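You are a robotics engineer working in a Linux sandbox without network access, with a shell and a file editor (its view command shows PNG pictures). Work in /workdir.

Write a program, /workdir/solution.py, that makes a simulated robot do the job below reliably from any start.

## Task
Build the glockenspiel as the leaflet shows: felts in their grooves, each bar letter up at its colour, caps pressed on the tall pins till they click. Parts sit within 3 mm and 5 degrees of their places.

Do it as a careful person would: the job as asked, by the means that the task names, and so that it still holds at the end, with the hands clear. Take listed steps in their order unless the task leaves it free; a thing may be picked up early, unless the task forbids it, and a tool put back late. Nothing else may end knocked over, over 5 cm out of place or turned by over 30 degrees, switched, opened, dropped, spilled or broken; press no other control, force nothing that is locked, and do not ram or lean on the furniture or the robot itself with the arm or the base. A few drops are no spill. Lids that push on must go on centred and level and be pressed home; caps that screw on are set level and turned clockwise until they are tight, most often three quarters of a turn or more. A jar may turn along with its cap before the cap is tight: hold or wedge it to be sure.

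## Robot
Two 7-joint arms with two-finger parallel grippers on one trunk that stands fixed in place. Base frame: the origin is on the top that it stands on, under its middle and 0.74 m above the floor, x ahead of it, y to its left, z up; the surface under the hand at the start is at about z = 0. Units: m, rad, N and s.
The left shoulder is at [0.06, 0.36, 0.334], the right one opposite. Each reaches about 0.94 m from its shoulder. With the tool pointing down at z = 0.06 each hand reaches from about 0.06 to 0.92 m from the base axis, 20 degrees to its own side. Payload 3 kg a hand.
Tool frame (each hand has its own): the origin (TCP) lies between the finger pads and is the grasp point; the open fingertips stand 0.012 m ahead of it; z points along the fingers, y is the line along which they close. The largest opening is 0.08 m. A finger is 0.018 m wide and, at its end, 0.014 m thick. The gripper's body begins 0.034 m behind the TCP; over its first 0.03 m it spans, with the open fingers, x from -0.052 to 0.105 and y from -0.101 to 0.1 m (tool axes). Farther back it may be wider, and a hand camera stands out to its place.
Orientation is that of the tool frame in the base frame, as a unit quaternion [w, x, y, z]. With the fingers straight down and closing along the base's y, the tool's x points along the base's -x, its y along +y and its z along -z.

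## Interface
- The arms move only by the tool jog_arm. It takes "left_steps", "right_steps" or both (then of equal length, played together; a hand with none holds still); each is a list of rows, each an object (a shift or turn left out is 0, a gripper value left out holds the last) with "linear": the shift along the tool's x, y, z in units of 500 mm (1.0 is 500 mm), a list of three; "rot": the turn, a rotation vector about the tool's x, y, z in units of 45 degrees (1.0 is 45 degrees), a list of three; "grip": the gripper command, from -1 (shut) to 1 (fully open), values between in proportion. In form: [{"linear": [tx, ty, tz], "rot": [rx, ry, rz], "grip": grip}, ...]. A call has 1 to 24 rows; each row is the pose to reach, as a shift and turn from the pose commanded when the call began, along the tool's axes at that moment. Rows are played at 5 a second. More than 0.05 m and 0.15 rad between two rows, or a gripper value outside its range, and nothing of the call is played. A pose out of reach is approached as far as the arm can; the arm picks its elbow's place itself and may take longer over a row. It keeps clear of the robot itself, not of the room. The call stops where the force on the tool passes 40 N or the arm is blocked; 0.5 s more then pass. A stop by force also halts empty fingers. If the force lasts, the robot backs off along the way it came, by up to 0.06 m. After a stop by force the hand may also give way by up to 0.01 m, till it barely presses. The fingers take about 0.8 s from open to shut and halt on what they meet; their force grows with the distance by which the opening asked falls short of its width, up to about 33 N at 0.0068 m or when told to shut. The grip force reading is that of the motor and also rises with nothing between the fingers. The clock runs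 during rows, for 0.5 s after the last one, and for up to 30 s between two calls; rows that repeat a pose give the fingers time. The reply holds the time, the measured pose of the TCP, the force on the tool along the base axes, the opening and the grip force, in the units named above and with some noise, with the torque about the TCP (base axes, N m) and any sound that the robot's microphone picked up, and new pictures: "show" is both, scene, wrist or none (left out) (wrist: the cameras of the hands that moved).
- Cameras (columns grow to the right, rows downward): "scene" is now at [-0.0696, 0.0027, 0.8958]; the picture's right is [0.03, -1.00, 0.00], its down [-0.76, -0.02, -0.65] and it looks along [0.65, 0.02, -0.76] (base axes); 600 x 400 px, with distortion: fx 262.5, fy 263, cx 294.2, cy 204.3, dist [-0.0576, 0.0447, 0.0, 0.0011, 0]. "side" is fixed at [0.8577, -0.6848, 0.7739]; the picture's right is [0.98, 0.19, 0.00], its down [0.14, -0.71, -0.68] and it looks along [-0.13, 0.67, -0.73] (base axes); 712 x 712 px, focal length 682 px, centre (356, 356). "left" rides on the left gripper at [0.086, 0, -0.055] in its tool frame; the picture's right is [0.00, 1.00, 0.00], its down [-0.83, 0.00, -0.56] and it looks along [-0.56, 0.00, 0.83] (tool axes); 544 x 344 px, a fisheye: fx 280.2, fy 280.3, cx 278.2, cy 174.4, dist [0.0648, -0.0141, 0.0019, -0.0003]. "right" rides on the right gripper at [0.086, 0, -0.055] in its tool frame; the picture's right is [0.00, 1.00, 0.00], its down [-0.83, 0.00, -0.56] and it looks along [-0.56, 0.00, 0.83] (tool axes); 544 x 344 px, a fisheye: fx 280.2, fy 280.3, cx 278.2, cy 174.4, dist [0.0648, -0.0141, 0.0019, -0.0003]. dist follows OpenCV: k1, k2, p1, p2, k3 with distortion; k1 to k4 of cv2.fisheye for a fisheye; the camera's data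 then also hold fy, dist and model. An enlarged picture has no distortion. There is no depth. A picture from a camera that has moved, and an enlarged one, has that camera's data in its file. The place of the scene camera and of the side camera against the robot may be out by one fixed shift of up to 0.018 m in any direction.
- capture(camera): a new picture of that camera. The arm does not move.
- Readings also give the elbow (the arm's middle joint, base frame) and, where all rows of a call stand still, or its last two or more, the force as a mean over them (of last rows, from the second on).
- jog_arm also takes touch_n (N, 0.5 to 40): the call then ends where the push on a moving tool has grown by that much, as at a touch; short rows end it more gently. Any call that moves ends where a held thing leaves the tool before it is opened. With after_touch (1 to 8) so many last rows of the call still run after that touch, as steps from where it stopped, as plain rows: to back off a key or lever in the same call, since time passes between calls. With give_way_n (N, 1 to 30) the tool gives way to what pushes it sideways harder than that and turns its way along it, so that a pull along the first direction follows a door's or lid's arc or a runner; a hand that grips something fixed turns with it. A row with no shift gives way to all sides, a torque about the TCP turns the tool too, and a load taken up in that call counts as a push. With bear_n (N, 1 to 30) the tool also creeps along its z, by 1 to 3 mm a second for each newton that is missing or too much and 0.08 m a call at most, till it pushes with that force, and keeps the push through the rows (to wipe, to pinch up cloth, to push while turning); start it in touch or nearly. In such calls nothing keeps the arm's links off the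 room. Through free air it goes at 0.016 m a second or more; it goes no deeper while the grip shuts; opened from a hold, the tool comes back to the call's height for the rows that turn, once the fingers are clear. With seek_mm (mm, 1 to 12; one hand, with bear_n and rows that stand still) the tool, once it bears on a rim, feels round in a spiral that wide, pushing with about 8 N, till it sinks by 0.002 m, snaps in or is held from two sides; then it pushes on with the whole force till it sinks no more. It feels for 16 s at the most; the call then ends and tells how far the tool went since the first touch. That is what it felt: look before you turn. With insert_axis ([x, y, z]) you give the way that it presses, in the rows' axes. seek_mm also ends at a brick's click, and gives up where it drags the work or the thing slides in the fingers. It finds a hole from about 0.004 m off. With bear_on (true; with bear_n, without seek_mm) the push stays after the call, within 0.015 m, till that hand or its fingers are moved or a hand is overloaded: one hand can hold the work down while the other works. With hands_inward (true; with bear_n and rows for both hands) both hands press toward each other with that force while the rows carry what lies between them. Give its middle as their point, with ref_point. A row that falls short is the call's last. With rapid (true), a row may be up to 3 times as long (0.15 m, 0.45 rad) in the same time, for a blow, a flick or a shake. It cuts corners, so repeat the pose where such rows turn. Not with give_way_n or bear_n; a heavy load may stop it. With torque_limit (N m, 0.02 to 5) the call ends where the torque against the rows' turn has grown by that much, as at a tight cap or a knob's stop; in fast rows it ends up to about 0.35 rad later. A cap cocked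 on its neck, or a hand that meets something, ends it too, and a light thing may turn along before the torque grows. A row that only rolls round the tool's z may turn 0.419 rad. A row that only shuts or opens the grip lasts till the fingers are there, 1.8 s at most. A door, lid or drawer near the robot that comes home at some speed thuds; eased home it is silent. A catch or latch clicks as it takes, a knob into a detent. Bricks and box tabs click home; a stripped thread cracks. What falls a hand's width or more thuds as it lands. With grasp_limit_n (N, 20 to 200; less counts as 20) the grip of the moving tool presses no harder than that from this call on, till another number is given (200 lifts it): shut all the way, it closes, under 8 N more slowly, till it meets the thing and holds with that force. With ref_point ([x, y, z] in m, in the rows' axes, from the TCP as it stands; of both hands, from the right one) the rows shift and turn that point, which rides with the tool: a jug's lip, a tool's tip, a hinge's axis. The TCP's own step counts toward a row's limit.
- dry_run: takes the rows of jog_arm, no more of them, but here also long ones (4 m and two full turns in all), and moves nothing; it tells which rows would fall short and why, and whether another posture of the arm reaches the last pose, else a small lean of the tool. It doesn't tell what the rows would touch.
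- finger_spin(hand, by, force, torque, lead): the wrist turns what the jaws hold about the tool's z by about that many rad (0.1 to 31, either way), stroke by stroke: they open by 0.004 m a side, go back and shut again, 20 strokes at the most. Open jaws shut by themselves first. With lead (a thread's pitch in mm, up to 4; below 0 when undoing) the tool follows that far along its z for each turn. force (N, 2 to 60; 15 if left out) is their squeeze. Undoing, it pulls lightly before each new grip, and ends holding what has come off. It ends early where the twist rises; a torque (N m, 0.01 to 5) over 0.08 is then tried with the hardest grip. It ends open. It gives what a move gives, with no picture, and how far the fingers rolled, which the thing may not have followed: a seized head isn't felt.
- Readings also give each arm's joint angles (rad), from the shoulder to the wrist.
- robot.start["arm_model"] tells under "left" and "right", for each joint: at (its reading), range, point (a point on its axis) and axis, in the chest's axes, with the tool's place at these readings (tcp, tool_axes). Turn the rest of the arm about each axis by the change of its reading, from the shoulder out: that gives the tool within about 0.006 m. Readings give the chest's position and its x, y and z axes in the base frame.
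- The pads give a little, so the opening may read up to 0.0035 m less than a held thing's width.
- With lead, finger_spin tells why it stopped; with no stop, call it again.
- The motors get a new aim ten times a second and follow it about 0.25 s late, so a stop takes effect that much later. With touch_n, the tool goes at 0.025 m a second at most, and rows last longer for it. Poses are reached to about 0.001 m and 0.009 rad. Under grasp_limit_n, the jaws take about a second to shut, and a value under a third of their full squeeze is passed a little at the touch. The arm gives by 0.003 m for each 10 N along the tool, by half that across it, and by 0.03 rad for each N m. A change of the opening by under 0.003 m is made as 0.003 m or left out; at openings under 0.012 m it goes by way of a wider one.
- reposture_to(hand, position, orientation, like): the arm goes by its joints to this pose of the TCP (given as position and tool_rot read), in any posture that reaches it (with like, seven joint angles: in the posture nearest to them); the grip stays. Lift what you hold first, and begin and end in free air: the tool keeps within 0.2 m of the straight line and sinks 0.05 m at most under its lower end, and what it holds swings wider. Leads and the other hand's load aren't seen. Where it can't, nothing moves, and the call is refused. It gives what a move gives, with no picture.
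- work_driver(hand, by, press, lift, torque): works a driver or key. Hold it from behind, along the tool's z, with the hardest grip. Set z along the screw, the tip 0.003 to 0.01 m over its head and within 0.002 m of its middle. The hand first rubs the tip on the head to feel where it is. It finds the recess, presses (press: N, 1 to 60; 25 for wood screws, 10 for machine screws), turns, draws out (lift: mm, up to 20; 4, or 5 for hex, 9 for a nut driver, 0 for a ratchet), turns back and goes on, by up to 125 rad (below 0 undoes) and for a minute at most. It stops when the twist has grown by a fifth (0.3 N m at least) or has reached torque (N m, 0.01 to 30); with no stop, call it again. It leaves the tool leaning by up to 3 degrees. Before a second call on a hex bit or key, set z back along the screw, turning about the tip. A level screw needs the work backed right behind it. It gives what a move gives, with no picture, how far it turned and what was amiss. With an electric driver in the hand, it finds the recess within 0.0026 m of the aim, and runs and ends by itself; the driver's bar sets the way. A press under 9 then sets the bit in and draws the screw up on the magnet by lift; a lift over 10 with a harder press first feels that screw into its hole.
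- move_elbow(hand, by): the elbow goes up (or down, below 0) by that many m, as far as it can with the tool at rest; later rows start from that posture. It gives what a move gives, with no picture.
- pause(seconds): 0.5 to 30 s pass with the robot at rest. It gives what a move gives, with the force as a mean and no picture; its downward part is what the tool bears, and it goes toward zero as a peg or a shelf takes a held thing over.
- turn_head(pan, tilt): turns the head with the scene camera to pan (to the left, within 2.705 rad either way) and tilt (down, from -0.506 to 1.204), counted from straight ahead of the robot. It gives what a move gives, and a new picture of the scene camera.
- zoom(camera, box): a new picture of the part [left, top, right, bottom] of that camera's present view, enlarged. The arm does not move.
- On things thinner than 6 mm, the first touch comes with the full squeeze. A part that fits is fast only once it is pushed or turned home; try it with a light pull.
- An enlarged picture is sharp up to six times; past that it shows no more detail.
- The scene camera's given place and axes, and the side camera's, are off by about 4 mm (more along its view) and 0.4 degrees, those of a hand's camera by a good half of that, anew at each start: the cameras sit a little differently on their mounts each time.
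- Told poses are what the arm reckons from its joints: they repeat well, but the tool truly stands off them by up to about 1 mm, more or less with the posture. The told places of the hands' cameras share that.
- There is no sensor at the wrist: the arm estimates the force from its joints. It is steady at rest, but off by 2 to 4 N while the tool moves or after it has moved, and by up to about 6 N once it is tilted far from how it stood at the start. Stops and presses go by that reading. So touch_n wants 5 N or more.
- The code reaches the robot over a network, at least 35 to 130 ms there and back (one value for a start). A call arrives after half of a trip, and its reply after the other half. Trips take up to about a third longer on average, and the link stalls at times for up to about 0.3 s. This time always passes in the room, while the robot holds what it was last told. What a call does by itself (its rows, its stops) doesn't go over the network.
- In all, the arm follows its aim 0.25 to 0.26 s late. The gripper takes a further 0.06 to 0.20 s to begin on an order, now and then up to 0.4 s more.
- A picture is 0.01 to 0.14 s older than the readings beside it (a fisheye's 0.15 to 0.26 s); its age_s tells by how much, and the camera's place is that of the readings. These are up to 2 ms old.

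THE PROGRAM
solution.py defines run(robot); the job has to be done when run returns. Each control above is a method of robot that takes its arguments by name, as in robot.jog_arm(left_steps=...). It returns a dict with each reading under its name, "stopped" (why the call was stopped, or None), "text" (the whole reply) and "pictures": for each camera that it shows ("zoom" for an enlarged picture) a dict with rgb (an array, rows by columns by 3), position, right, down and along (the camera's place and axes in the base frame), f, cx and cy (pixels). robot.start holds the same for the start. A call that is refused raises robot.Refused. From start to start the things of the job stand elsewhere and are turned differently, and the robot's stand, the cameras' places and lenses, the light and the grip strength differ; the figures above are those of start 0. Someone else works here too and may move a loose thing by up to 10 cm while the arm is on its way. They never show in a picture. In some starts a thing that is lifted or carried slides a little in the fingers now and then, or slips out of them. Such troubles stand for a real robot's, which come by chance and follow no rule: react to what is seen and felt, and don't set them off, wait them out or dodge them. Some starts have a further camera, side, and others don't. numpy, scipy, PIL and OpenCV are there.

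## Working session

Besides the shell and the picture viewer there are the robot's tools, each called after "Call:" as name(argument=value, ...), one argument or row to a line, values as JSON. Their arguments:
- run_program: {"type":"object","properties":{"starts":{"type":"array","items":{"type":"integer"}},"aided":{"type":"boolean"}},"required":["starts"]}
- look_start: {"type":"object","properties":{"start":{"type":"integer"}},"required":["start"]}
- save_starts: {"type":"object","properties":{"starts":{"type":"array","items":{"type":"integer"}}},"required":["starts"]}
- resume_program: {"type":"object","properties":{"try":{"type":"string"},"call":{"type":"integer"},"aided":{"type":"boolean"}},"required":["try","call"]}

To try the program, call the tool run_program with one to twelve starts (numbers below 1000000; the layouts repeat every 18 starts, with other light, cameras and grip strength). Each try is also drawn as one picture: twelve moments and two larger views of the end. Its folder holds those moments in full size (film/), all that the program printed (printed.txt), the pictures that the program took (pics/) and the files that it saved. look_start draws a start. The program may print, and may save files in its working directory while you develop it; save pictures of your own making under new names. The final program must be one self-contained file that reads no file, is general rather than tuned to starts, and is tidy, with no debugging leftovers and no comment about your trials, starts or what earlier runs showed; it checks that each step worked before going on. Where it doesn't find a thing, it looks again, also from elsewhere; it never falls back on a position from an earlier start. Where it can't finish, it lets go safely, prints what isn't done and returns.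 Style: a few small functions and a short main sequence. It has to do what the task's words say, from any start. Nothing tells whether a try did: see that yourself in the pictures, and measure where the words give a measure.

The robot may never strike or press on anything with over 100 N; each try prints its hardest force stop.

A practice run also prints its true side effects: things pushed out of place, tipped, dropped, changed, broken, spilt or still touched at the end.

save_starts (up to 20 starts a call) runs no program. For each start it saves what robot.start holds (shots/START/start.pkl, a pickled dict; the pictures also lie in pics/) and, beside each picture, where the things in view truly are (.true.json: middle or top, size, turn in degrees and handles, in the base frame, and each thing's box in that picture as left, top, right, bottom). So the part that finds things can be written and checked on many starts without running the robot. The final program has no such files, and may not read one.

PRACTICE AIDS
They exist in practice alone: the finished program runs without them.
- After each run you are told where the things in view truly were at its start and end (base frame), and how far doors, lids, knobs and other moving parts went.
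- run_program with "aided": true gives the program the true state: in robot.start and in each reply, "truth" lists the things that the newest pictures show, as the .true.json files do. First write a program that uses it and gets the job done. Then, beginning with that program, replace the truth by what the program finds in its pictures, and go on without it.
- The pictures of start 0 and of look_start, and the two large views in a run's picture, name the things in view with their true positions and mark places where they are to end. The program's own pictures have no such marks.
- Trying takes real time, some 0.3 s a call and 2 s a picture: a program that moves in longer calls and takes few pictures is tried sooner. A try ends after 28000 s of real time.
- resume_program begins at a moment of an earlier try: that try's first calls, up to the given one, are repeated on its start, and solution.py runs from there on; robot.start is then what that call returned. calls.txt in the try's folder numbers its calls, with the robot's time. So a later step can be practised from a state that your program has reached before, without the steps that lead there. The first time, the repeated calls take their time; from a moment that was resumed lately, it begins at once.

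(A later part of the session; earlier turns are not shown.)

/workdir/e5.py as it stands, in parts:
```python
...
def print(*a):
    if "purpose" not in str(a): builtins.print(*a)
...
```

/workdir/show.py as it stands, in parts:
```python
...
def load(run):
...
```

```bash
cd /workdir && cat p3_job.py
```

```text
# ---------------------------------------------------------------- looking for things

def find_frame(arm):
    for x, y in ((0.58, 0.04), (0.66, 0.15), (0.52, -0.05)):
        arm.travel(pose_at((x, y * arm.side, 0.28), pitch=12), opening=0.08)
        view = arm.look()
        frame, score, _ = fit([view], frame_outline, spot_frame(view), (0.01, 0.01, 0, 0, 0, 3), (0.008, 0.006, 0.004, 0.002))
        mark([view], 'frame', frame, score)  #D
        if score > 0.48:
            return frame
    raise Stuck("the frame was not found")


def calibrate(arm):
    """Looks at the frame from several sides to learn its exact pose and how the camera sits."""
    frame, views = find_frame(arm), []
    for x, y, z, yaw, pitch in ((0, 0, 0.13, 0, 25), (0, -0.03, 0.09, -90, 0), (0, 0.03, 0.09, 90, 0),
                                (0.02, -0.08, 0.09, 0, 0), (0.02, 0.08, 0.09, 0, 0)):
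        arm.travel(arm.leaned(frame @ pose_at((x, y * arm.side, z), yaw * arm.side, pitch)))
        views.append(arm.look(NEAR_BOX))
    frame, score, change = fit(views, frame_outline, frame, (0.005, 0.005, 0.0005, 0, 0, 2),
                               (0.005, 0.005, 0.003, 0.002, 0.001, 0.0006), (0.003,) * 3 + (0.4,) * 3)
    mark(views, 'frame', frame, score); say('mount', fd(change))  #D
    if score < 0.4:
        raise Stuck("the frame could not be measured")
    arm.frame, arm.mount = frame, nudged(arm.mount, change)


def locate(arm, part, lost_at):
    """Looks for a part from one viewpoint after another. Returns the arm that has it in view, and its pose."""
    viewpoints = [(eye, x, y * eye.side) for x, y in (part.viewpoint, (0.0, 0.25), (0.1, 0.3), (0.05, 0.05))
                  for eye in (arm, arm.other)]
    if lost_at is not None:
        x, y, _ = place(inv(arm.frame), lost_at[:3, 3])
        viewpoints.insert(0, (arm, x + 0.03, y))
    for eye, x, y in viewpoints:
        eye.travel(eye.leaned(eye.frame @ pose_at((x, y, 0.22), pitch=8)), opening=0.08)
        view = eye.look()
        guesses = [pose for pose in part.spot(eye, view) if place(inv(eye.frame), pose[:3, 3])[1] * eye.side > -0.15]
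        for guess in guesses[:3]:
            pose = part.measure(eye, guess, view)
            if pose is not None:
                return eye, pose
    raise Stuck(f"{part.name} was not found")


def lengthwise(pose):
    """The pose of a long thing, turned end for end if its x points to the right or back to the robot."""
    return pose if pose[0, 0] + pose[1, 0] > 0 else pose @ pose_at(yaw=180)


def is_near(pose, seat, limits):
    """Whether a long thing is off its seat by less than the limits (m, degrees) on all six counts."""
    change = difference(seat, pose if pose[:3, 0] @ seat[:3, 0] > 0 else pose @ pose_at(yaw=180))
    return np.all(np.abs(np.r_[change[:3], np.degrees(change[3:])]) < limits)


def in_line(pose, other):
    """Whether two long things lie along the same line."""
    x, y, z = np.abs(place(inv(other), pose[:3, 3]))
    return x < 0.05 and y < 0.007 and z < 0.012 and abs(pose[:3, 0] @ other[:3, 0]) > 0.998


# ---------------------------------------------------------------- handling things

def needed_lift(arm, hand, width, opening, loose=(), floor=-1):
    """How far the hand has to be raised to keep its fingers and its body off the ground."""
    out = np.linspace(width / 2, opening / 2 + FINGER_THICKNESS + 0.001, 7)
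    fingers = [(y, -FINGERTIP - 0.0008) for y in out] + [(out[-1] + 0.004, 0), (out[-1] + 0.009, 0.01), (out[-1] + 0.014, 0.02)]
    fingers = [(x, side * y, z) for x in np.linspace(-0.01, 0.01, 5) for y, z in fingers for side in (-1, 1)]
    body = [(x, y, PALM - 0.001) for x in np.linspace(-0.025, 0.025, 8) for y in np.linspace(-0.103, 0.103, 27)]
    camera = [(x, y, PALM + 0.011) for x in np.linspace(-0.105, 0.052, 19) for y in np.linspace(-0.03, 0.03, 7)]
    points = place(hand, fingers + body + camera)
    return max(0, np.max(np.maximum(ground(arm, points, loose), floor) - points[:, 2]))


def grasp(arm, hand, narrowest, widest):
    """Comes in to the pose, feeling for anything in the way, and shuts the fingers on something of this width."""
    arm.failed_grasps.append(hand)
    if not arm.go(hand, step=0.005, rest=1, touch_n=7):
        if difference(hand, arm.pose)[2] > 0.004:
            arm.go(arm.pose @ pose_at((0, 0, 0.02)))
            raise Missed("the fingers met something on their way")
        arm.go(arm.pose @ pose_at((0, 0, 0.001)))
    arm.squeeze(narrowest, widest)
    arm.failed_grasps.pop()


def put_back(arm, height=TRAVEL_HEIGHT + 0.02):
    """Sets down what the hand holds at the place that was chosen for it, feeling for the ground."""
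    arm.travel(raised(arm.way_back, 0.03), rest=0, height=height)
    arm.go(arm.way_back, step=0.004, rest=1, touch_n=6)
    arm.grip(max(arm.opening + 0.012, 0.028))


def hand_over(giver, part, held, roll):
    """Passes a strip that is held the wrong side up to the other hand. Returns its pose in that hand."""
    taker, hold = giver.other, part.other_hold(held)
    meeting = pose_at((0.03, 0, 0.15))
    giver.travel(giver.frame @ meeting @ pose_at(roll=-giver.side * roll / 2) @ inv(held), height=0.15)
    hand = taker.frame @ meeting @ pose_at(roll=giver.side * roll / 2) @ hold
    taker.parked = False
    taker.go(hand @ pose_at((0, 0, 0.12)), hand @ pose_at((0, 0, 0.04)), opening=part.size[1] + 0.018, rest=1)
    grasp(taker, hand, part.size[1], part.size[1])
    taker.way_back = part.rest_for(taker, inv(hold))
    giver.grip(giver.opening + 0.018)
    giver.go(giver.pose @ pose_at((0, 0, 0.12)))
    taker.squeeze(part.size[1], part.size[1])
    return inv(hold)


# ---------------------------------------------------------------- the parts
# Each part can spot itself in a wide view, measure its pose from close by, tell whether it is
# home, and make one move toward home, which returns the pose where it should lie afterwards.

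class Strip:
    """What felts and bars have in common: however they lie or lean, they can be measured and taken."""

    neighbours = ()

    def is_new(self, arm, pose):
        return not any(in_line(pose, arm.frame @ part.seat) for part in arm.fitted if type(part) is type(self))

    def spot(self, arm, view):
        found = []
        for pose, _ in sorted(self.candidates(arm, view), key=lambda spot: -spot[1] * 0.5 ** arm.doubts(spot[0])):
            if self.is_new(arm, pose) and not any(in_line(pose, other) for other in found):
                found.append(lengthwise(pose))
        return found

    def look_across(self, arm, guess):
        views, middle = [], arm.middle_yaw(guess)
        for turn in (90 * arm.side, -90 * arm.side):
            yaw = middle + np.clip(wrap(angles(guess)[0] - middle, 180) + turn, 10 - WRIST_TURN, WRIST_TURN - 10)
            arm.travel(arm.leaned(pose_at(guess[:3, 3], yaw) @ pose_at((-0.03, 0, 0.1))), opening=0.08)
            views.append(arm.look(self.box))
        return views

    def measure_fallen(self, arm, views, wide, guess):
        fits = [(pose, score * self.likeness(views, pose)) for pose, score in fit_fallen(views, wide, guess, self)
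                if self.is_new(arm, pose)]
        pose, score = max(fits, key=lambda pair: pair[1], default=(guess, 0))
        mark(views, 'f' + self.tag, pose, score)  #D
        if score > 0.45:
            return lengthwise(pose)
        arm.false_spots.append(guess)

    def in_the_way(self, arm, strip):
        return [(inv(arm.frame) @ pose, size) for pose, size in self.neighbours if not in_line(pose, strip)]

    def plan_grasp(self, arm, strip, loose):
        """The cost, hand's pose and opening of the grasp that gets the best grip and touches nothing else."""
        (yaw, pitch, roll), plans = angles(strip), []
        section = np.array(list(product((0,), (-0.5, 0.5), (-0.5, 0.5)))) * self.size
        usual, wanted = self.hold[0, 3], FINGERTIP - self.hold[2, 3] + self.size[2] / 2 - 0.0005
        holds = [usual, -usual, *np.linspace(-1, 1, 14) * (self.size[0] / 2 - 0.013)]
        for along, turn, lean in product(holds, (0, 180), {0, round(wrap(roll, 90)), -5, 5, -12, 12}):
            middle = pose_at(place(strip, (along, 0, 0)), yaw, pitch, np.clip(lean, -18, 18)) @ pose_at(yaw=turn)
            if not arm.can_turn_to(middle):
                continue
            middle = arm.leaned(middle)
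            corners = section @ strip[:3, :3].T @ middle[:3, :3]
            _, width, height = np.ptp(corners, axis=0)
            lowest_touch = min(corners[np.argmax(corners @ (0, side, 0.5)), 2] for side in (-1, 1))
            depth = min(height / 2 - 0.0003, 0.008) if abs(wrap(roll, self.symmetry)) > 8 else FINGERTIP - self.hold[2, 3]
            hand = middle @ pose_at((0, 0, FINGERTIP - depth))
            for margin in (0.016, 0.007):
                lift = max(0, needed_lift(arm, hand, width, width + margin, loose) - 0.001)
                overlap = depth + lowest_touch - lift
                cost = (max(0, wanted - overlap) / 0.001 + 20 * (overlap < 0.0025) + 10 * arm.failures(hand)
                        + min(abs(along * np.cos(np.radians(turn)) - usual) / 0.015, 2) + abs(along) / 0.1
                        + abs(wrap(lean - roll, 90)) / 10 + turn / 90 - margin / 0.01)
                plans.append((cost, raised(hand, lift), width + margin))
                plans[-1] += ((turn, round(along * 1000), lean, round(float(lift) * 1000, 1), round(float(overlap) * 1000, 1), margin),)  #D
        say('  plan', *[(round(float(c), 2), fmt(h), k) for c, h, o, k in sorted(plans, key=lambda plan: plan[0])[:1]])  #D
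        return min(plans, key=lambda plan: plan[0])[:3]

    def nudge(self, arm, strip, loose):
        """Pushes a strip that has no room beside it along its length or, if it is blocked, swings its end out."""
        level, plans = pose_at(strip[:3, 3], *angles(strip)[:2]), []
        for way, distance in product((-1, 1), (0.035, 0.055, 0.075)):
            then = self.plan_grasp(arm, level @ pose_at((way * distance, 0, 0)) @ inv(level) @ strip, loose)[0]
            for turn, aside in product(range(0, 360, 90), (0, -0.007, 0.007)):
                ends = [place(level, (way * (at - self.size[0] / 2), aside, FINGERTIP - 0.002)) for at in (-0.024, distance - 0.012)]
                path = [arm.leaned(pose_at(at, angles(level)[0] + turn)) for at in np.linspace(*ends, 4)]
                lift = max(needed_lift(arm, hand, 0, 0, loose) for hand in path)
                cost = then + distance / 0.02 + lift / 0.0005 + abs(aside) / 0.007 + 10 * arm.failures(path[0])
                if arm.can_turn_to(path[0]):
                    plans.append((cost, raised(path[0], lift), raised(path[-1], lift)))
        cost, start, end = min(plans, key=lambda plan: plan[0])
        say('  nudge', float(cost), start, end)  #D
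        arm.travel(raised(start, 0.035), opening=0, rest=1)
        if not arm.go(start, step=0.005, touch_n=7):
            arm.failed_grasps.append(start)
        elif not arm.go(end, step=0.005, touch_n=7):
            arm.failed_grasps.append(start)
            along = (end - start)[:3, 3] / norm((end - start)[:3, 3])
            outward = level[:3, 1] * np.sign(level[:3, 1] @ (start - arm.frame)[:3, 3])
            arm.go(pose_at(0.002 * along + 0.035 * outward) @ arm.pose, step=0.005, touch_n=15)
        arm.go(raised(arm.pose, 0.02))
        raise Missed("there was no room for the fingers, so it was pushed along")

    def rest_for(self, arm, held, lean=0):
        """The hand's pose that sets the held strip down at the free place."""
        rest = arm.frame @ raised(arm.free_place, self.size[2] / 2 - 0.002)
        hands = [arm.leaned(rest @ pose_at(yaw=turn, roll=lean) @ inv(held)) for turn in (0, 180)]
        return hands[0] if arm.can_turn_to(hands[0]) else hands[1]

    def move(self, arm, strip):
        """Fits a strip that comes up squarely, turns over one that is the wrong side up, sets down any other."""
        loose = self.in_the_way(arm, strip)
        cost, hand, opening = self.plan_grasp(arm, strip, loose)
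        if cost > 12:
            self.nudge(arm, strip, loose)
        arm.travel(raised(hand, 0.035), opening=opening, rest=1)
        grasp(arm, hand, min(self.size), norm(self.size[1:]))
        seen = inv(hand) @ strip
        yaw, pitch, seen_roll = angles(seen)
        rolls = [roll for roll in (0, 90, 180, -90) if abs(self.size[1 + roll % 180 // 90] - 0.0018 - arm.opening) < 0.0018]
        roll = wrap(min(rolls, key=lambda roll: abs(wrap(roll - seen_roll)), default=seen_roll), self.symmetry)
        held = pose_at(seen[:3, 3] * (1, 0, 1), yaw, pitch)
        say('  held', seen, 'w', arm.opening, 'roll', float(roll))  #D
        self.note_place(arm, strip)
        arm.way_back = self.rest_for(arm, held, np.clip(-roll, -20, 20) if abs(roll) < 0.4 * self.symmetry else 0)
        if not rolls or abs(wrap(seen_roll, 90)) > 10 or abs(pitch) > 4 or abs(held[0, 3] + self.hold[0, 3]) > self.leeway:
            return None
        if abs(roll) == self.symmetry / 2:
            seated = self.fit_in(arm.other, hand_over(arm, self, lengthwise(held), abs(roll)))
        else:
            seated = roll == 0 and self.fit_in(arm, held)
        return arm.frame @ self.seat if seated else None


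class Felt(Strip):
    size, symmetry, viewpoint, box = FELT, 180, (0.06, 0.02), None
    hold, leeway, fallen_outline = pose_at((-0.072, 0, 0.012)), 0.005, staticmethod(fallen_felt_outline)
    tag = 'felt'  #D

    def __init__(self, side):
        self.name = "the near felt" if side < 0 else "the far felt"
        self.seat = pose_at((side * GROOVE_X, 0, FELT[2] / 2), 90 + side * GROOVE_SLANT)

    def candidates(self, arm, view):
        """The felt that is nearest to the frame is in the way of the other, so it comes first."""
        felts = list(spot_felts(view, arm.frame))
        self.neighbours = [(felt, FELT) for felt, score in felts if score > 0.85 and felt[2, 3] < arm.frame[2, 3] - 0.015]
        return [(felt, min(score, 0.7) - norm((felt - arm.frame)[:2, 3])) for felt, score in felts]

    def likeness(self, views, felt):
        return 1

    def measure(self, arm, guess, wide=None):
        views = self.look_across(arm, guess)
        felt, score, _ = fit(views, felt_outline, pose_at(guess[:3, 3], angles(guess)[0]),
                             (0.005, 0.005, 0.005, 0, 2, 2), (0.008, 0.005, 0.003, 0.002, 0.001))
        mark(views, 'felt', felt, score)  #D
        if score > 0.72 or score > 0.55 and self.is_home(arm, felt):
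            return felt
        return self.measure_fallen(arm, views, wide or views[0], guess)

    def is_home(self, arm, felt):
        say('  off seat', fd(difference(arm.frame @ self.seat, lengthwise(felt))))  #D
        return is_near(felt, arm.frame @ self.seat, (0.003, 0.0015, 0.0025, 5, 0.7, 0.7))

    def note_place(self, arm, felt):
        pass

    def other_hold(self, held):
        return pose_at(yaw=180) @ self.hold

    def in_hand(self, arm, guess):
< truncated lines 274-279 >
...gers as it should")
        return inv(view.hand) @ felt

    def tuck(self, arm, seat, held):
        """Dips one lower edge into the groove, slides it into the groove's corner and rolls it upright."""
        foot = pose_at((0, 0, -FELT[2] / 2))
        above, dipped, *path = (seat @ foot @ pose_at(np.array(mm) / 1000, roll=roll) @ inv(held @ foot) for *mm, roll in (
            (2.2, 2.2, 14, 8), (2.2, 2.2, 2.8, 8), (-2.2, -2.0, 2.8, 8), (-1.5, -1.0, 0.5, 3), (0, 0, -2, 0)))
        arm.go(raised(seat @ inv(held), 0.02), above, dipped, step=0.004, rest=1, touch_n=7)
        if arm.pose[2, 3] < dipped[2, 3] + 0.0045:
            arm.go(*path, step=0.0015, rest=2)
        say('  depth', 1000 * (arm.pose[2, 3] - path[-1][2, 3]))  #D
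        return arm.pose[2, 3] < path[-1][2, 3] + 0.0035

    def fit_in(self, arm, held):
        seat, held = arm.frame @ self.seat @ pose_at(yaw=90 + 90 * arm.side), lengthwise(held)
        arm.travel(raised(seat @ inv(held), 0.042))
        held = self.in_hand(arm, held)
        if not self.tuck(arm, seat, held):
            return False
        arm.go(seat @ inv(held))
        arm.grip(0.018)
        return True


class Bar(Strip):
    symmetry, viewpoint, box = 360, (-0.01, RACK_Y), NEAR_BOX
    hold, leeway = pose_at((0, 0, 0.0093)), 0.024

    def __init__(self, note):
        self.name, self.note, self.size = f"bar {NOTES[note]}", note, BARS[note]
        self.outline, self.fallen_outline = bar_outline(note), bar_outline(note, fallen=True)
        self.seat = pose_at((0, NOTE_Y[note], FELT[2] + self.size[2] / 2))
        self.tag = f'bar{note}'  #D

    def candidates(self, arm, view):
        self.neighbours = [(bar, BARS[note]) for note in range(self.note + 1, self.note // 4 * 4 + 4)
                           for bar, score in spot_bars(view, arm.frame, note) if score > 0.7]
        return spot_bars(view, arm.frame, self.note)

    def likeness(self, views, bar):
        broadside = max(views, key=lambda view: abs(place(inv(bar), view.camera[:3, 3])[2]))
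        return face_match(broadside, bar, self.note)

    def measure(self, arm, guess, wide=None):
        """Looks along the bar and makes sure by its holes, length and colour that it is this one."""
        level = pose_at(guess[:3, 3], angles(lengthwise(guess))[0])
        hand = raised(level @ self.hold, 0.055)
        arm.travel(arm.leaned(hand if arm.can_turn_to(hand) else hand @ pose_at(yaw=180)), opening=0.04)
        view = arm.look(NEAR_BOX)
        fits = []
        for note, roll in product(range(8), (0, 180)):
            bar, score, _ = fit([view], bar_outline(note), level @ pose_at(roll=roll),
                                (0.005, 0.005, 0.004, 1, 1, 2), (0.005, 0.003, 0.001, 0.0006))
            fits.append((score * face_match(view, bar, note), note, bar))
        score, _, bar = max((entry for entry in fits if entry[1] == self.note), key=lambda entry: entry[0])
        best = max(entry[0] for entry in fits)
        mark([view], self.tag, bar, score); say('  scores', np.round([f[0] for f in fits[::2]], 2), np.round([f[0] for f in fits[1::2]], 2))  #D
        if self.is_new(arm, bar) and (score > max(0.62, 0.93 * best) or score > 0.5 and self.is_home(arm, bar)):
            return bar
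        if best < 0.7:
            return self.measure_fallen(arm, self.look_across(arm, level), wide or view, level)
        arm.false_spots.append(guess)

    def is_home(self, arm, bar):
        say('  off seat', fd(difference(arm.frame @ self.seat, lengthwise(bar))))  #D
        return is_near(bar, arm.frame @ self.seat, (0.002, 0.002, 0.003, 4, 2.5, 3))

    def note_place(self, arm, bar):
        """The place on the rails where a bar lay properly is free from now on."""
        slot = pose_at((place(inv(arm.frame), bar[:3, 3])[0], RACK_Y * arm.side, TRAY_TOP + RAIL_HEIGHT), 90)
        if is_near(bar, arm.frame @ slot, (0.01, 0.001, 0.007, 5, 5, 5)):
            arm.free_place = slot

    def other_hold(self, held):
        return pose_at((-held[0, 3] + (0.024 if held[0, 3] > 0.004 else -0.024), 0, self.hold[2, 3] - 0.001))

    def in_hand(self, arm, guess):
        view = arm.look(NEAR_BOX)
        bar, score, _ = fit([view], self.outline, view.hand @ guess, (0.004, 0.0005, 0.002, 1, 2, 1), (0.005, 0.003, 0.001, 0.0006))
        mark([view], self.tag, bar, score); say('  in hand', inv(view.hand) @ bar)  #D
        if score < 0.5:
            raise Missed("it does not lie in the fingers as it should")
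        return inv(view.hand) @ bar

    def fit_in(self, arm, held):
        """Lowers the bar over its pins until the fingertips are just above its neighbour."""
        seat = arm.frame @ self.seat
        for _ in range(3):
            arm.travel(raised(seat @ inv(held), 0.028))
            held = self.in_hand(arm, held)
            above = raised(seat @ inv(held), 0.024)
            low = raised(above, seat[2, 3] + self.size[2] / 2 + FINGERTIP + 0.0005 - above[2, 3])
            arm.go(above, above, low, step=0.003, rest=1, touch_n=6)
            if arm.pose[2, 3] < low[2, 3] + 0.002:
                arm.grip(0.03)
                return True
        return False


def foot_of(cap):
    """The level pose under a cap, with x toward its closed end if it lies on its side."""
    if lies(cap):
        return pose_at(cap[:3, 3] - (0, 0, CAP_RADIUS), heading(cap[:3, 2]))
    return pose_at(cap[:3, 3] - (0, 0, CAP_HEIGHT / 2))


def bench(arm):
    """The place between the emptied rails where this arm stands caps up, turned to keep the wrist off the leaflet."""
    return arm.frame @ pose_at((0, RACK_Y * arm.side, TRAY_TOP), -60 * arm.side)


def plan_cap_grasp(arm, views, cap):
    """The hand's pose and opening that take the cap most squarely and touch nothing else."""
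    foot, plans = foot_of(cap), []
    others = clutter(views, arm.frame, foot)
    for turn in range(0, 360, 15):
        sin, cos = np.abs([np.sin(np.radians(turn)), np.cos(np.radians(turn))])
        opening = 0.007 + (2 * CAP_RADIUS * cos + CAP_HEIGHT * sin if lies(cap) else 2 * CAP_RADIUS)
        for shift in (0, -0.003, 0.003, -0.006, 0.006):
            hand = arm.leaned(foot @ pose_at(yaw=turn) @ pose_at((shift, 0, 0.013 if lies(cap) else 0.0175)))
            if arm.can_turn_to(hand) and arm.can_turn_to(bench(arm) @ inv(foot) @ hand):
                lift = needed_lift(arm, hand, 2 * CAP_RADIUS, opening, floor=foot[2, 3])
                x, y, _ = np.abs(place(inv(hand), others)).T
                touched = np.sum((x < FINGER_WIDTH / 2) & (np.abs(y - (opening + FINGER_THICKNESS) / 2) < FINGER_THICKNESS / 2))
                cost = (lift / 0.001 + touched / 60 + abs(shift) / 0.004 + abs(angles(hand)[0]) / 200 + 4 * arm.failures(hand)
                        + lies(cap) * (abs(wrap(turn, 90)) / 10 + sin / 2))
                plans.append((cost, raised(hand, lift), opening))
                plans[-1] += ((turn, shift, round(lift * 1000, 1), int(touched)),)  #D
    say('  plan', *[(round(float(c), 2), fmt(h), k) for c, h, o, k in sorted(plans, key=lambda plan: plan[0])[:1]])  #D
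    return min(plans, key=lambda plan: plan[0])[1:3]


class Cap:
    size, viewpoint = np.array([2 * CAP_RADIUS, 2 * CAP_RADIUS, CAP_HEIGHT]), (0.1, 0.3)

    def __init__(self, note):
        self.name, self.views, self.clicked = f"the cap of {NOTES[note]}", None, False
        self.seat = pose_at((-PIN_X[note], NOTE_Y[note], CAP_SEAT))

    def spot(self, arm, view):
        """Any loose cap will do. One at the bench is in the way, so it comes first."""
        def rank(spot):
            pose, match = spot
            match += 0.5 * (norm((pose - bench(arm))[:3, 3]) < 0.03)
            return match * 0.4 ** (within(FRAME, place(inv(arm.frame), pose[:3, 3]), 0.02) + arm.doubts(pose))

        return [pose for pose, _ in sorted(spot_caps(view, arm.frame), key=rank, reverse=True)]

    def is_on_pin(self, arm, cap):
        return norm((cap - arm.frame @ self.seat)[:2, 3]) < 0.003

    def measure(self, arm, guess, wide=None):
        """Looks at the place from two sides, and from two others if that has failed before."""
        local, on_pin = place(inv(arm.frame), guess[:3, 3]), self.is_on_pin(arm, guess)
        in_the_open = on_pin or within(TRAY, local, -0.02) and not within(FRAME, local, 0.04)
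        toward = 0 if in_the_open else np.clip(wrap(heading(-local) * arm.side + 90) - 90, -140, 0)
        toward += 30 * (arm.doubts(guess) % 3)
        first, second = (arm.leaned(pose_at(guess[:3, 3] + (0, 0, 0.06), (toward + turn) * arm.side)) for turn in (35, -35))
        arm.travel(first, opening=0.04)
        self.views = [arm.look(CAP_BOX)]
        arm.go(second, rest=3)
        self.views.append(arm.look(CAP_BOX))
        grey = [view.brightness() for view in self.views]
        if on_pin:
            cap, score, _ = fit(grey, cap_outline, guess, (0.001, 0.001, 0.004, 2, 2, 0), (0.005, 0.003, 0.002, 0.001))
            mark(self.views, 'cap', cap, score)  #D
            return cap if score > 0.45 else None
        cap, score = fit_cap(grey, pinpoint(arm, self.views, guess))
        mark(self.views, 'cap', cap, score); say('  local', np.round(place(inv(arm.frame), cap[:3, 3]) * 1000, 1))  #D
        if score > 0.58 and not over_tall_pin(arm.frame, cap, 0.005):
            return cap
        arm.false_spots.append(guess)

    def is_home(self, arm, cap):
        say('  cap off', np.round(1000 * place(inv(arm.frame @ self.seat), cap[:3, 3]), 1)) if self.is_on_pin(arm, cap) else 0  #D
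        return self.clicked and norm((cap - arm.frame @ self.seat)[:3, 3]) < 0.002

    def tip(self, arm, cap):
        """Gives a cap at the bench most of a quarter turn, closed end upward, and lets it settle."""
        hand = foot_of(cap) @ pose_at((0.0045, 0, 0.0157), pitch=45)
        arm.way_back = bench(arm) @ pose_at((0, 0, 0.0172), pitch=-30)
        arm.go(raised(hand, 0.04), raised(hand, 0.015), opening=0.022, rest=1)
        grasp(arm, hand, 2 * CAP_RADIUS, 2 * CAP_RADIUS)
        arm.go(raised(hand, 0.012), raised(arm.way_back, 0.01), step=0.01)
        arm.go(arm.way_back, step=0.003, rest=1, touch_n=6)
        arm.grip(0.022)

    def in_hand(self, arm, guess):
        view = arm.look(NEAR_BOX)
        cap, score, _ = fit([view.brightness()], cap_outline, view.hand @ guess, (0.002, 0.0003, 0.001, 0, 3, 0), (0.004, 0.002, 0.001, 0.0005))
        mark([view], 'cap', cap, score); say('  in hand', inv(view.hand) @ cap, guess)  #D
        return inv(view.hand) @ cap if score > 0.5 else None

    def press(self, arm, held):
        """Sets the held cap on its pin and presses it home. False if it didn't go on."""
        over = raised(arm.frame @ self.seat, TALL_PIN + CAP_HEIGHT / 2 - CAP_SEAT)
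        arm.travel(raised(over @ inv(held), 0.006))
        held = self.in_hand(arm, held)
        if held is None:
            return False
        clicks = arm.clicks
        arm.go(raised(over @ inv(held), 0.004), raised(over @ inv(held), -0.006), step=0.002, rest=1, touch_n=6)
        say('  depth', 1000 * place(inv(over), (arm.pose @ held)[:3, 3]))  #D
        arm.play([arm.pose] * 10, bear_n=30, seek_mm=3)
        say('  depth', 1000 * place(inv(over), (arm.pose @ held)[:3, 3]))  #D
        self.clicked = arm.clicks > clicks
        return self.clicked or (arm.pose @ held)[2, 3] < over[2, 3] - 0.005

    def push_home(self, arm, cap):
        """Pushes on a cap that sits on its pin, with the shut fingertips."""
        top = pose_at(cap[:3, 3] + (0, 0, CAP_HEIGHT / 2 + FINGERTIP))
        arm.travel(raised(top, 0.006), opening=0)
        clicks = arm.clicks
        arm.go(raised(top, -0.025), step=0.0015, touch_n=37)
        self.clicked = self.clicked or arm.clicks > clicks

    def move(self, arm, cap):
        """Presses a standing cap on; tips one that lies ready at the bench; brings any other there."""
        foot, at_bench = foot_of(cap), raised(bench(arm), CAP_RADIUS)
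        if self.is_on_pin(arm, cap):
            self.push_home(arm, cap)
            return arm.frame @ self.seat
        if cap[2, 2] < 0.7 and norm((cap - at_bench)[:3, 3]) < 0.02 and abs(angles(inv(at_bench) @ foot)[0]) < 20:
            self.tip(arm, cap)
            return at_bench
        hand, opening = plan_cap_grasp(arm, self.views, cap)
        arm.way_back = raised(bench(arm) @ inv(foot) @ hand, 0.0005)
        arm.go(raised(hand, 0.05), raised(hand, 0.022), opening=opening, rest=1)
        grasp(arm, hand, 2 * CAP_RADIUS, opening - 0.0065)
        squarely = cap[2, 2] > 0.7 and hand[2, 2] > 0.9999 and norm((hand - cap)[:2, 3]) < 0.001
        if squarely and self.press(arm, pose_at((0, 0, cap[2, 3] - hand[2, 3]))):
            arm.grip(0.02)
            return arm.frame @ self.seat
        way = place(inv(arm.frame), np.linspace(arm.pose[:3, 3], at_bench[:3, 3]))
        put_back(arm, TRAVEL_HEIGHT if within(FRAME, way, 0.05).any() else 0.014)
        return at_bench


# ---------------------------------------------------------------- the job

def empty_hands(arm):
    """Sets down whatever is still held. Returns the hand's pose where it was let go, if there was anything."""
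    if arm.load and arm.other.load:
        arm.other.grip(arm.other.opening + 0.018)
        arm.other.go(arm.other.pose @ pose_at((0, 0, 0.12)))
    for holder in (arm, arm.other):
        if holder.load:
            put_back(holder)
            return holder.pose


def install(arm, part, rounds=14):
    """Finds, measures and moves a part until it is seen to be home."""
    expected = lost_at = None
    say('=====', part.name)  #D
    for _ in range(rounds):
        try:
            if arm.load or arm.other.load:
                lost_at = empty_hands(arm)
            pose = None if expected is None else part.measure(arm, expected)
            if pose is None:
                arm, pose = locate(arm, part, lost_at)
            if part.is_home(arm, pose):
                return arm.fitted.append(part)
            expected, lost_at = part.move(arm, pose), None
        except Missed as miss:
            print(f"{part.name}: {miss}; looking again")
            say('MISSED', miss)  #D
            expected, lost_at = None, (arm.other if arm.parked else arm).pose
    raise Stuck(f"{part.name} could not be fitted")


def run(robot):
    left, right = Arm(robot, "left"), Arm(robot, "right")
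    left.other, right.other, left.fitted = right, left, right.fitted
    steps = [(right, Felt(side)) for side in (-1, 1)]
    steps += [(right if note < 4 else left, Bar(note)) for note in range(8)]
    steps += [(right if note < 4 else left, Cap(note)) for note in reversed(range(8))]
    try:
        calibrate(left)
        calibrate(right)
        while steps:
            install(*steps[0])
            steps.pop(0)
    except (Stuck, Missed) as trouble:
        print(f"Stopped: {trouble}. Not done: {', '.join(part.name for _, part in steps)}.")
        with suppress(Missed):
            empty_hands(right)
    left.park()
    right.park()
```

```bash
cd /workdir && sed -n 270,282p p3_job.py; cat dbg.py build.py ed.py e5.py mkres.py show.py tr.py; ls
```

```text
    def other_hold(self, held):
        return pose_at(yaw=180) @ self.hold

    def in_hand(self, arm, guess):
        view = arm.look(NEAR_BOX)
        felt, score, _ = fit([view], lambda eye: felt_outline(eye, GRIPPED_FELT_WIDTH), view.hand @ guess,
                             (0, 0.0003, 0.0007, 0, 0.5, 0.3), (0.006, 0.004, 0.002, 0.001, 0.0006))
        mark([view], 'felt', felt, score); say('  in hand', inv(view.hand) @ felt)  #D
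        if score < 0.5 or not is_near(inv(view.hand) @ felt, inv(self.hold), (0.008, 0.001, 0.004, 1, 2, 1)):
            raise Missed("it does not lie in the fingers as it should")
        return inv(view.hand) @ felt

    def tuck(self, arm, seat, held):


# ---- debugging aids
LOG = []
NOTE = []
CALLS = [0]
def fmt(T):
    return f"({T[0,3]*1000:.1f} {T[1,3]*1000:.1f} {T[2,3]*1000:.1f} | {' '.join(f'{a:.2f}' for a in angles(T))})"
def fd(d):
    return '[' + ' '.join(f'{v*1000:.2f}' for v in d[:3]) + ' | ' + ' '.join(f'{np.degrees(v):.2f}' for v in d[3:]) + ']'
def say(*a):
    s = ' '.join(fmt(x) if isinstance(x, np.ndarray) and x.shape == (4, 4) else (f'{x:.4g}' if isinstance(x, float) else str(x)) for x in a)
    NOTE.append(s)
def trace(arm, path, opening, options):
    r = arm.reading
    extra = [l for l in r['text'].split('\n') if not l.startswith(('left', 'right', 'chest', 'head', 'time_s'))]
    say('   .', r['time_s'], arm.name[0], arm.pose, 'err', fd(difference(path[-1], arm.pose)), 'w', r[arm.name + '_width'], 'E', round(r[arm.name + '_elbow'][2], 2), 'F', r[arm.name + '_ft_force'], options or '', '!! ' + ' / '.join(extra) if extra else '')
def keep(arm, view, picture):
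    view.number = len(LOG)
    LOG.append(dict(arm=arm.name, pic={k: v for k, v in picture.items() if k != 'rgb'}, mount=arm.mount.copy(), opening=arm.opening, frame=arm.frame, time=arm.reading['time_s'], fits=[]))
    say('   view', view.number, arm.name)
def mark(views, name, pose, score):
    for v in views:
        if hasattr(v, 'number') and v.number < len(LOG): LOG[v.number]['fits'].append((name, pose, score))
    say(' fit', name, [getattr(v, 'number', -1) for v in views], pose, f'{score:.2f}')
def dump():
    pickle.dump(LOG, open('log.pkl', 'wb'))
    open('trace.txt', 'w').write('\n'.join(NOTE) + '\n')
import sys,re
final=len(sys.argv)>1 and sys.argv[1]=='final'
last=sys.argv[1] if len(sys.argv)>1 and not final else None
parts=['p1_base.py']+([] if final else ['dbg.py'])+['p2_find.py','p3_job.py']+([last] if last else [])
import os
s=''.join(open(p).read() for p in parts if os.path.exists(p))
if final:
    s=''.join(l for l in s.splitlines(True) if not l.rstrip().endswith('#D'))
else:
    s+='''

_run = run
def run(robot):
    try:
        _run(robot)
    finally:
        dump()
'''
open('solution.py','w').write(s); compile(s,'solution.py','exec'); print(len(s.splitlines()),'lines')

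def sub(path, old, new, count=1):
    s=open(path).read()
    assert s.count(old)>=1, (path, old[:60])
    assert count!=1 or s.count(old)==1, (path, old[:60], s.count(old))
    open(path,'w').write(s.replace(old,new))
def between(path, a, b, new):
    s=open(path).read()
    i=s.index(a); j=s.index(b,i) if b else len(s)
    open(path,'w').write(s[:i]+new+s[j:])


# ---- practice only: lets go of strips on their way, to exercise the recovery
import random, builtins
def print(*a):
    if "purpose" not in str(a): builtins.print(*a)
def inject(arm, part, rng, first):
    """Makes the next fit_in of this part begin with a drop somewhere on the carry."""
    normal = part.fit_in
    def dropping(holder, held):
        part.fit_in = normal
        seat = holder.frame @ part.seat
        if isinstance(part, Felt):
            seat, held = seat @ pose_at(yaw=90 + 90 * holder.side), lengthwise(held)
        goal = seat @ inv(held)
        z = holder.frame[2, 3] + TRAVEL_HEIGHT
        a, b = holder.coordinates(holder.pose), holder.coordinates(goal)
        u = rng.uniform(0.1, 1.0)
        c = a + u * (b - a); c[2] = z; a[2] = z
        P = lambda c: pose_at(c[:3], c[3])
        holder.go(P(a), step=0.025)
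        holder.go(P(c))
        say('DROP', u, holder.pose)
        holder.load = 0
        d = c + (b - a) * 0.12; d[2] = z
        holder.go(P(d), opening=0.05, rest=2)
        raise Missed('dropped on purpose')
    part.fit_in = dropping

def run(robot):
    left, right = Arm(robot, "left"), Arm(robot, "right")
    left.other, right.other, left.fitted = right, left, right.fitted
    rng = random.Random(str(robot.start['left_position']) + 'a')
    steps = [(right, Felt(side)) for side in (-1, 1)]
    steps += [(right if note < 4 else left, Bar(note)) for note in range(8)]
    calibrate(left); calibrate(right)
    bad = 0
    for arm, part in steps:
        inject(arm, part, rng, True)
        t = max(left.reading['time_s'], right.reading['time_s'])
        try:
            install(arm, part, 8)
            print('OK', part.name, round(max(left.reading['time_s'], right.reading['time_s']) - t))
        except Stuck as trouble:
            print('FAILED', trouble)
            bad += 1
            if isinstance(part, Felt) or bad == 2:
                break
    left.park(); right.park()
# usage: mkres.py RUN_START body.py : experiment that resumes with that try's calibration -> solution.py
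import sys,pickle,glob,os
r,_,st=sys.argv[1].partition('_')
L=pickle.load(open(glob.glob(f'runs/{int(r):03d}_start{st}/log.pkl')[0],'rb'))
cal={}
for n in ('left','right'):
    ls=[l for l in L if l['arm']==n and l['frame'] is not None]
    if ls: cal[n]=(ls[-1]['frame'].tolist(),ls[-1]['mount'].tolist())
for n in ('left','right'): cal.setdefault(n,next(iter(cal.values())))
open('tmp/res.py','w').write(f'''

CAL={cal!r}
def resumed(robot, count=0):
    left, right = Arm(robot, "left"), Arm(robot, "right")
    left.other, right.other, left.fitted = right, left, right.fitted
    for a in (left, right):
        a.frame, a.mount = map(np.array, CAL[a.name])
    steps = [(right, Felt(side)) for side in (-1, 1)]
    steps += [(right if note < 4 else left, Bar(note)) for note in range(8)]
    steps += [(right if note < 4 else left, Cap(note)) for note in reversed(range(8))]
    right.fitted += [p for _, p in steps[:count]]
    return left, right, steps[count:]
'''+open(sys.argv[2]).read())
os.system('python3 build.py tmp/res.py')
# usage: show.py run cols scale n1 n2 ... (n with suffix r = raw, no overlay)
import sys,glob,pickle,os
from PIL import Image
exec(open('/workdir/p1_base.py').read()+open('/workdir/dbg.py').read()+open('/workdir/p2_find.py').read())
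def load(run):
    r,_,st=str(run).partition('_')
    d=sorted(glob.glob(f'/workdir/runs/{int(r):03d}_*'+(f'start{st}' if st else '')))[0]
    L=pickle.load(open(d+'/log.pkl','rb'))
    fs=sorted((f for f in glob.glob(d+'/pics/*.png') if not os.path.basename(f).startswith('000_')),key=lambda f:int(os.path.basename(f).split('_')[0]))
    assert len(fs)==len(L),(len(fs),len(L))
    def view(n):
        l=L[n]; pic=dict(l['pic'],rgb=np.array(Image.open(fs[n]).convert('RGB')))
        v=View(pic,l['mount'],l['opening'],l['frame']); v.rgb=pic['rgb']; v.info=l; v.number=10**6
        return v
    return L,view
def outline_of(name):
    return {'frame':frame_outline,'felt':felt_outline,'ffelt':fallen_felt_outline,'cap':cap_outline}.get(name) or bar_outline(int(name[-1]),name[0]=='f')
def draw(v,fits,sc,gamma=0.7,text=''):
    im=cv2.resize((255*(v.rgb/255)**gamma).astype(np.uint8),None,fx=sc,fy=sc,interpolation=cv2.INTER_AREA if sc<1 else cv2.INTER_CUBIC)
    for name,pose,score in fits:
        rows=outline_of(name)(place(inv(pose),v.camera[:3,3])); P=place(pose,rows[:,:3]); P=P[v.sees(P)]
        for u in (v.project(P)+0.5)*sc-0.5: cv2.circle(im,(int(u[0]*16),int(u[1]*16)),10,(0,255,0) if name!='frame' else (0,255,255),-1,cv2.LINE_AA,4)
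        text+=f' {name}:{score:.2f}'
    cv2.putText(im,text,(2,14),0,0.45,(255,255,0),1)
    return im
def montage(ims,cols,out='/workdir/tmp/m1.png'):
    w=max(i.shape[1] for i in ims);h=max(i.shape[0] for i in ims)
    W=np.zeros((h*((len(ims)+cols-1)//cols),w*cols,3),np.uint8)
    for k,i in enumerate(ims): W[k//cols*h:k//cols*h+i.shape[0],k%cols*w:k%cols*w+i.shape[1]]=i
    Image.fromarray(W).save(out)
if __name__=='__main__':
    L,view=load(sys.argv[1]); ims=[]
    for a in sys.argv[4:]:
        v=view(int(a.rstrip('r'))); ims.append(draw(v,[] if a.endswith('r') else v.info['fits'],float(sys.argv[3]),text=a))
    montage(ims,int(sys.argv[2]))
# usage: tr.py RUN_START [part substring] : trace without plain moves and wide-view candidates
import sys,glob,re
r,_,st=sys.argv[1].partition('_')
t=open(glob.glob(f'runs/{int(r):03d}_start{st}/trace.txt')[0]).read().split('===== ')
prev=''
moves='-m' in sys.argv
want=[a for a in sys.argv[2:] if a!='-m']
for sec in t:
    if want and not any(sec.split('\n')[0].endswith(w) for w in want): continue
    for l in sec.split('\n'):
        if l.startswith('   view') or l.startswith('  match') or re.match(r' fit cap \[\d+\].*0.00 0.00 0.00\)',l) or re.match(r' fit bar\d \[\d+\].* 0\.[0-2]\d$',l): continue
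        if l.startswith('  plan') and prev.startswith('  plan') or l.startswith(('  off seat','  scores')) and not moves: continue
        prev=l
        if l.startswith('   .'):
            l=re.sub(r'( / )?(hardest press of base|stops so far)[^/]*','',l); l=re.sub(r'!! *$','',l)
            if '!!' not in l and not moves: continue
            l=re.sub(r'; the commanded pose.*','',l); l=l.replace('the force on the tool changed by as much as was asked','TOUCH').replace(' (left hand)','').replace(' (right hand)','').replace('it sank and bears again, or is held from two sides','SANK').replace('the left tool went since the first touch','went').replace('the right tool went since the first touch','went')
            l=re.sub(r'err \[(\S+ \S+ \S+) \|[^\]]*\]',r'e[\1]',l)
        print(l[:260])
a1.py
a2.py
a3.py
a4.py
a5.py
build.py
dbg.py
e2.py
e3.py
e4.py
e5.py
e6.py
ed.py
explib.py
mkres.py
mont.py
off.py
old_p1_v2.py
old_p2_v2.py
old_p3_job_v1.py
old_p3_v2.py
p1_base.py
p2_find.py
p3_job.py
pics
runs
shots
show.py
solution.py
start0
t1.py
t10.py
t11.py
t12.py
t13.py
t14.py
t15.py
t16.py
t17.py
t18.py
t19.py
t2.py
t20.py
t21.py
t3.py
t4.py
t5.py
t6.py
t7.py
t8.py
t9.py
tmp
tr.py
vis.py
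```

```bash
cd /workdir && cp p1_base.py old_p1_v3.py && cp p2_find.py old_p2_v3.py && cp p3_job.py old_p3_v3.py && python3 - <<'E'
import json,glob
for s in range(18):
    fs=glob.glob(f'shots/{s}/pics/000_scene.true.json')
    if not fs: continue
    d=json.load(open(fs[0]))
    if s==0: print(str(d)[:600])
E
cat t19.py; cat off.py
```

```text
{'time_s': 0.0, 'things': [{'name': 'felt strip', 'centre': [0.722, 0.01, 0.019], 'size': [0.29, 0.01, 0.014], 'yaw': 90.0, 'tilt': 0, 'foot_top_z': [0.012, 0.026], 'box': [263, 200, 328, 204]}, {'name': 'felt strip', 'centre': [0.769, 0.01, 0.019], 'size': [0.29, 0.01, 0.014], 'yaw': 90.0, 'tilt': 0, 'foot_top_z': [0.012, 0.026], 'box': [265, 193, 328, 197]}, {'name': 'low c chime bar', 'centre': [0.63, -0.28, 0.024], 'size': [0.024, 0.175, 0.006], 'yaw': -180.0, 'tilt': 0, 'foot_top_z': [0.021, 0.027], 'box': [343, 216, 384, 222]}, {'name': 'd chime bar', 'centre': [0.52, -0.28, 0.024], 'siz
import sys,re,glob
sys.argv=['x']
exec(open('show.py').read().split("if __name__")[0]); exec(open('p3_job.py').read())
L,view=load('13_4')
for w,a,b in ((27,28,29),(30,31,32),(33,34,35),(36,37,38)):
    g=[f for f in L[w]['fits']][0][1]; vs=[view(a),view(b)]
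    f,s,_=fit(vs, felt_outline, pose_at(g[:3, 3], angles(g)[0]),(0.005, 0.005, 0.005, 0, 2, 2), (0.008, 0.005, 0.003, 0.002, 0.001))
    print(fmt(f),round(s,2),[(fmt(p),round(s,2)) for p,s in fit_fallen(vs,view(w),g,Felt(1))[:2]])
import sys,glob,pickle,os,json
from PIL import Image
exec(open('/workdir/p1_base.py').read()+open('/workdir/dbg.py').read()+open('/workdir/p2_find.py').read())
from show import montage
def shot(s,name):
    st=pickle.load(open(f'/workdir/shots/{s}/start.pkl','rb'))
    pic=st['pictures'][name]
    v=View(pic,np.eye(4),0.08); v.rgb=pic['rgb']; v.number=10**6
    th={}
    for f in glob.glob(f'/workdir/shots/{s}/pics/*.true.json'):
        for t in json.load(open(f))['things']: th[(t['name'],tuple(t['centre']))]=t
    th=list(th.values())
    d=[t for t in th if t['name'].startswith('d chime')][0]
    frame=pose_at((d['centre'][0]+0.075,d['centre'][1]+0.29,0.038))
    return v,frame,th
def top(v,frame,z,mid=(0.06,0),size=(0.5,1.1),pixel=0.001):
    log,seen,P=v.from_above(frame@pose_at((*mid,z-0.038)),size,pixel)
    im=(255*np.clip((np.exp(log)-6)/255,0,1)**0.8*seen[...,None]).astype(np.uint8)
    return im[::-1,::-1].copy()
```

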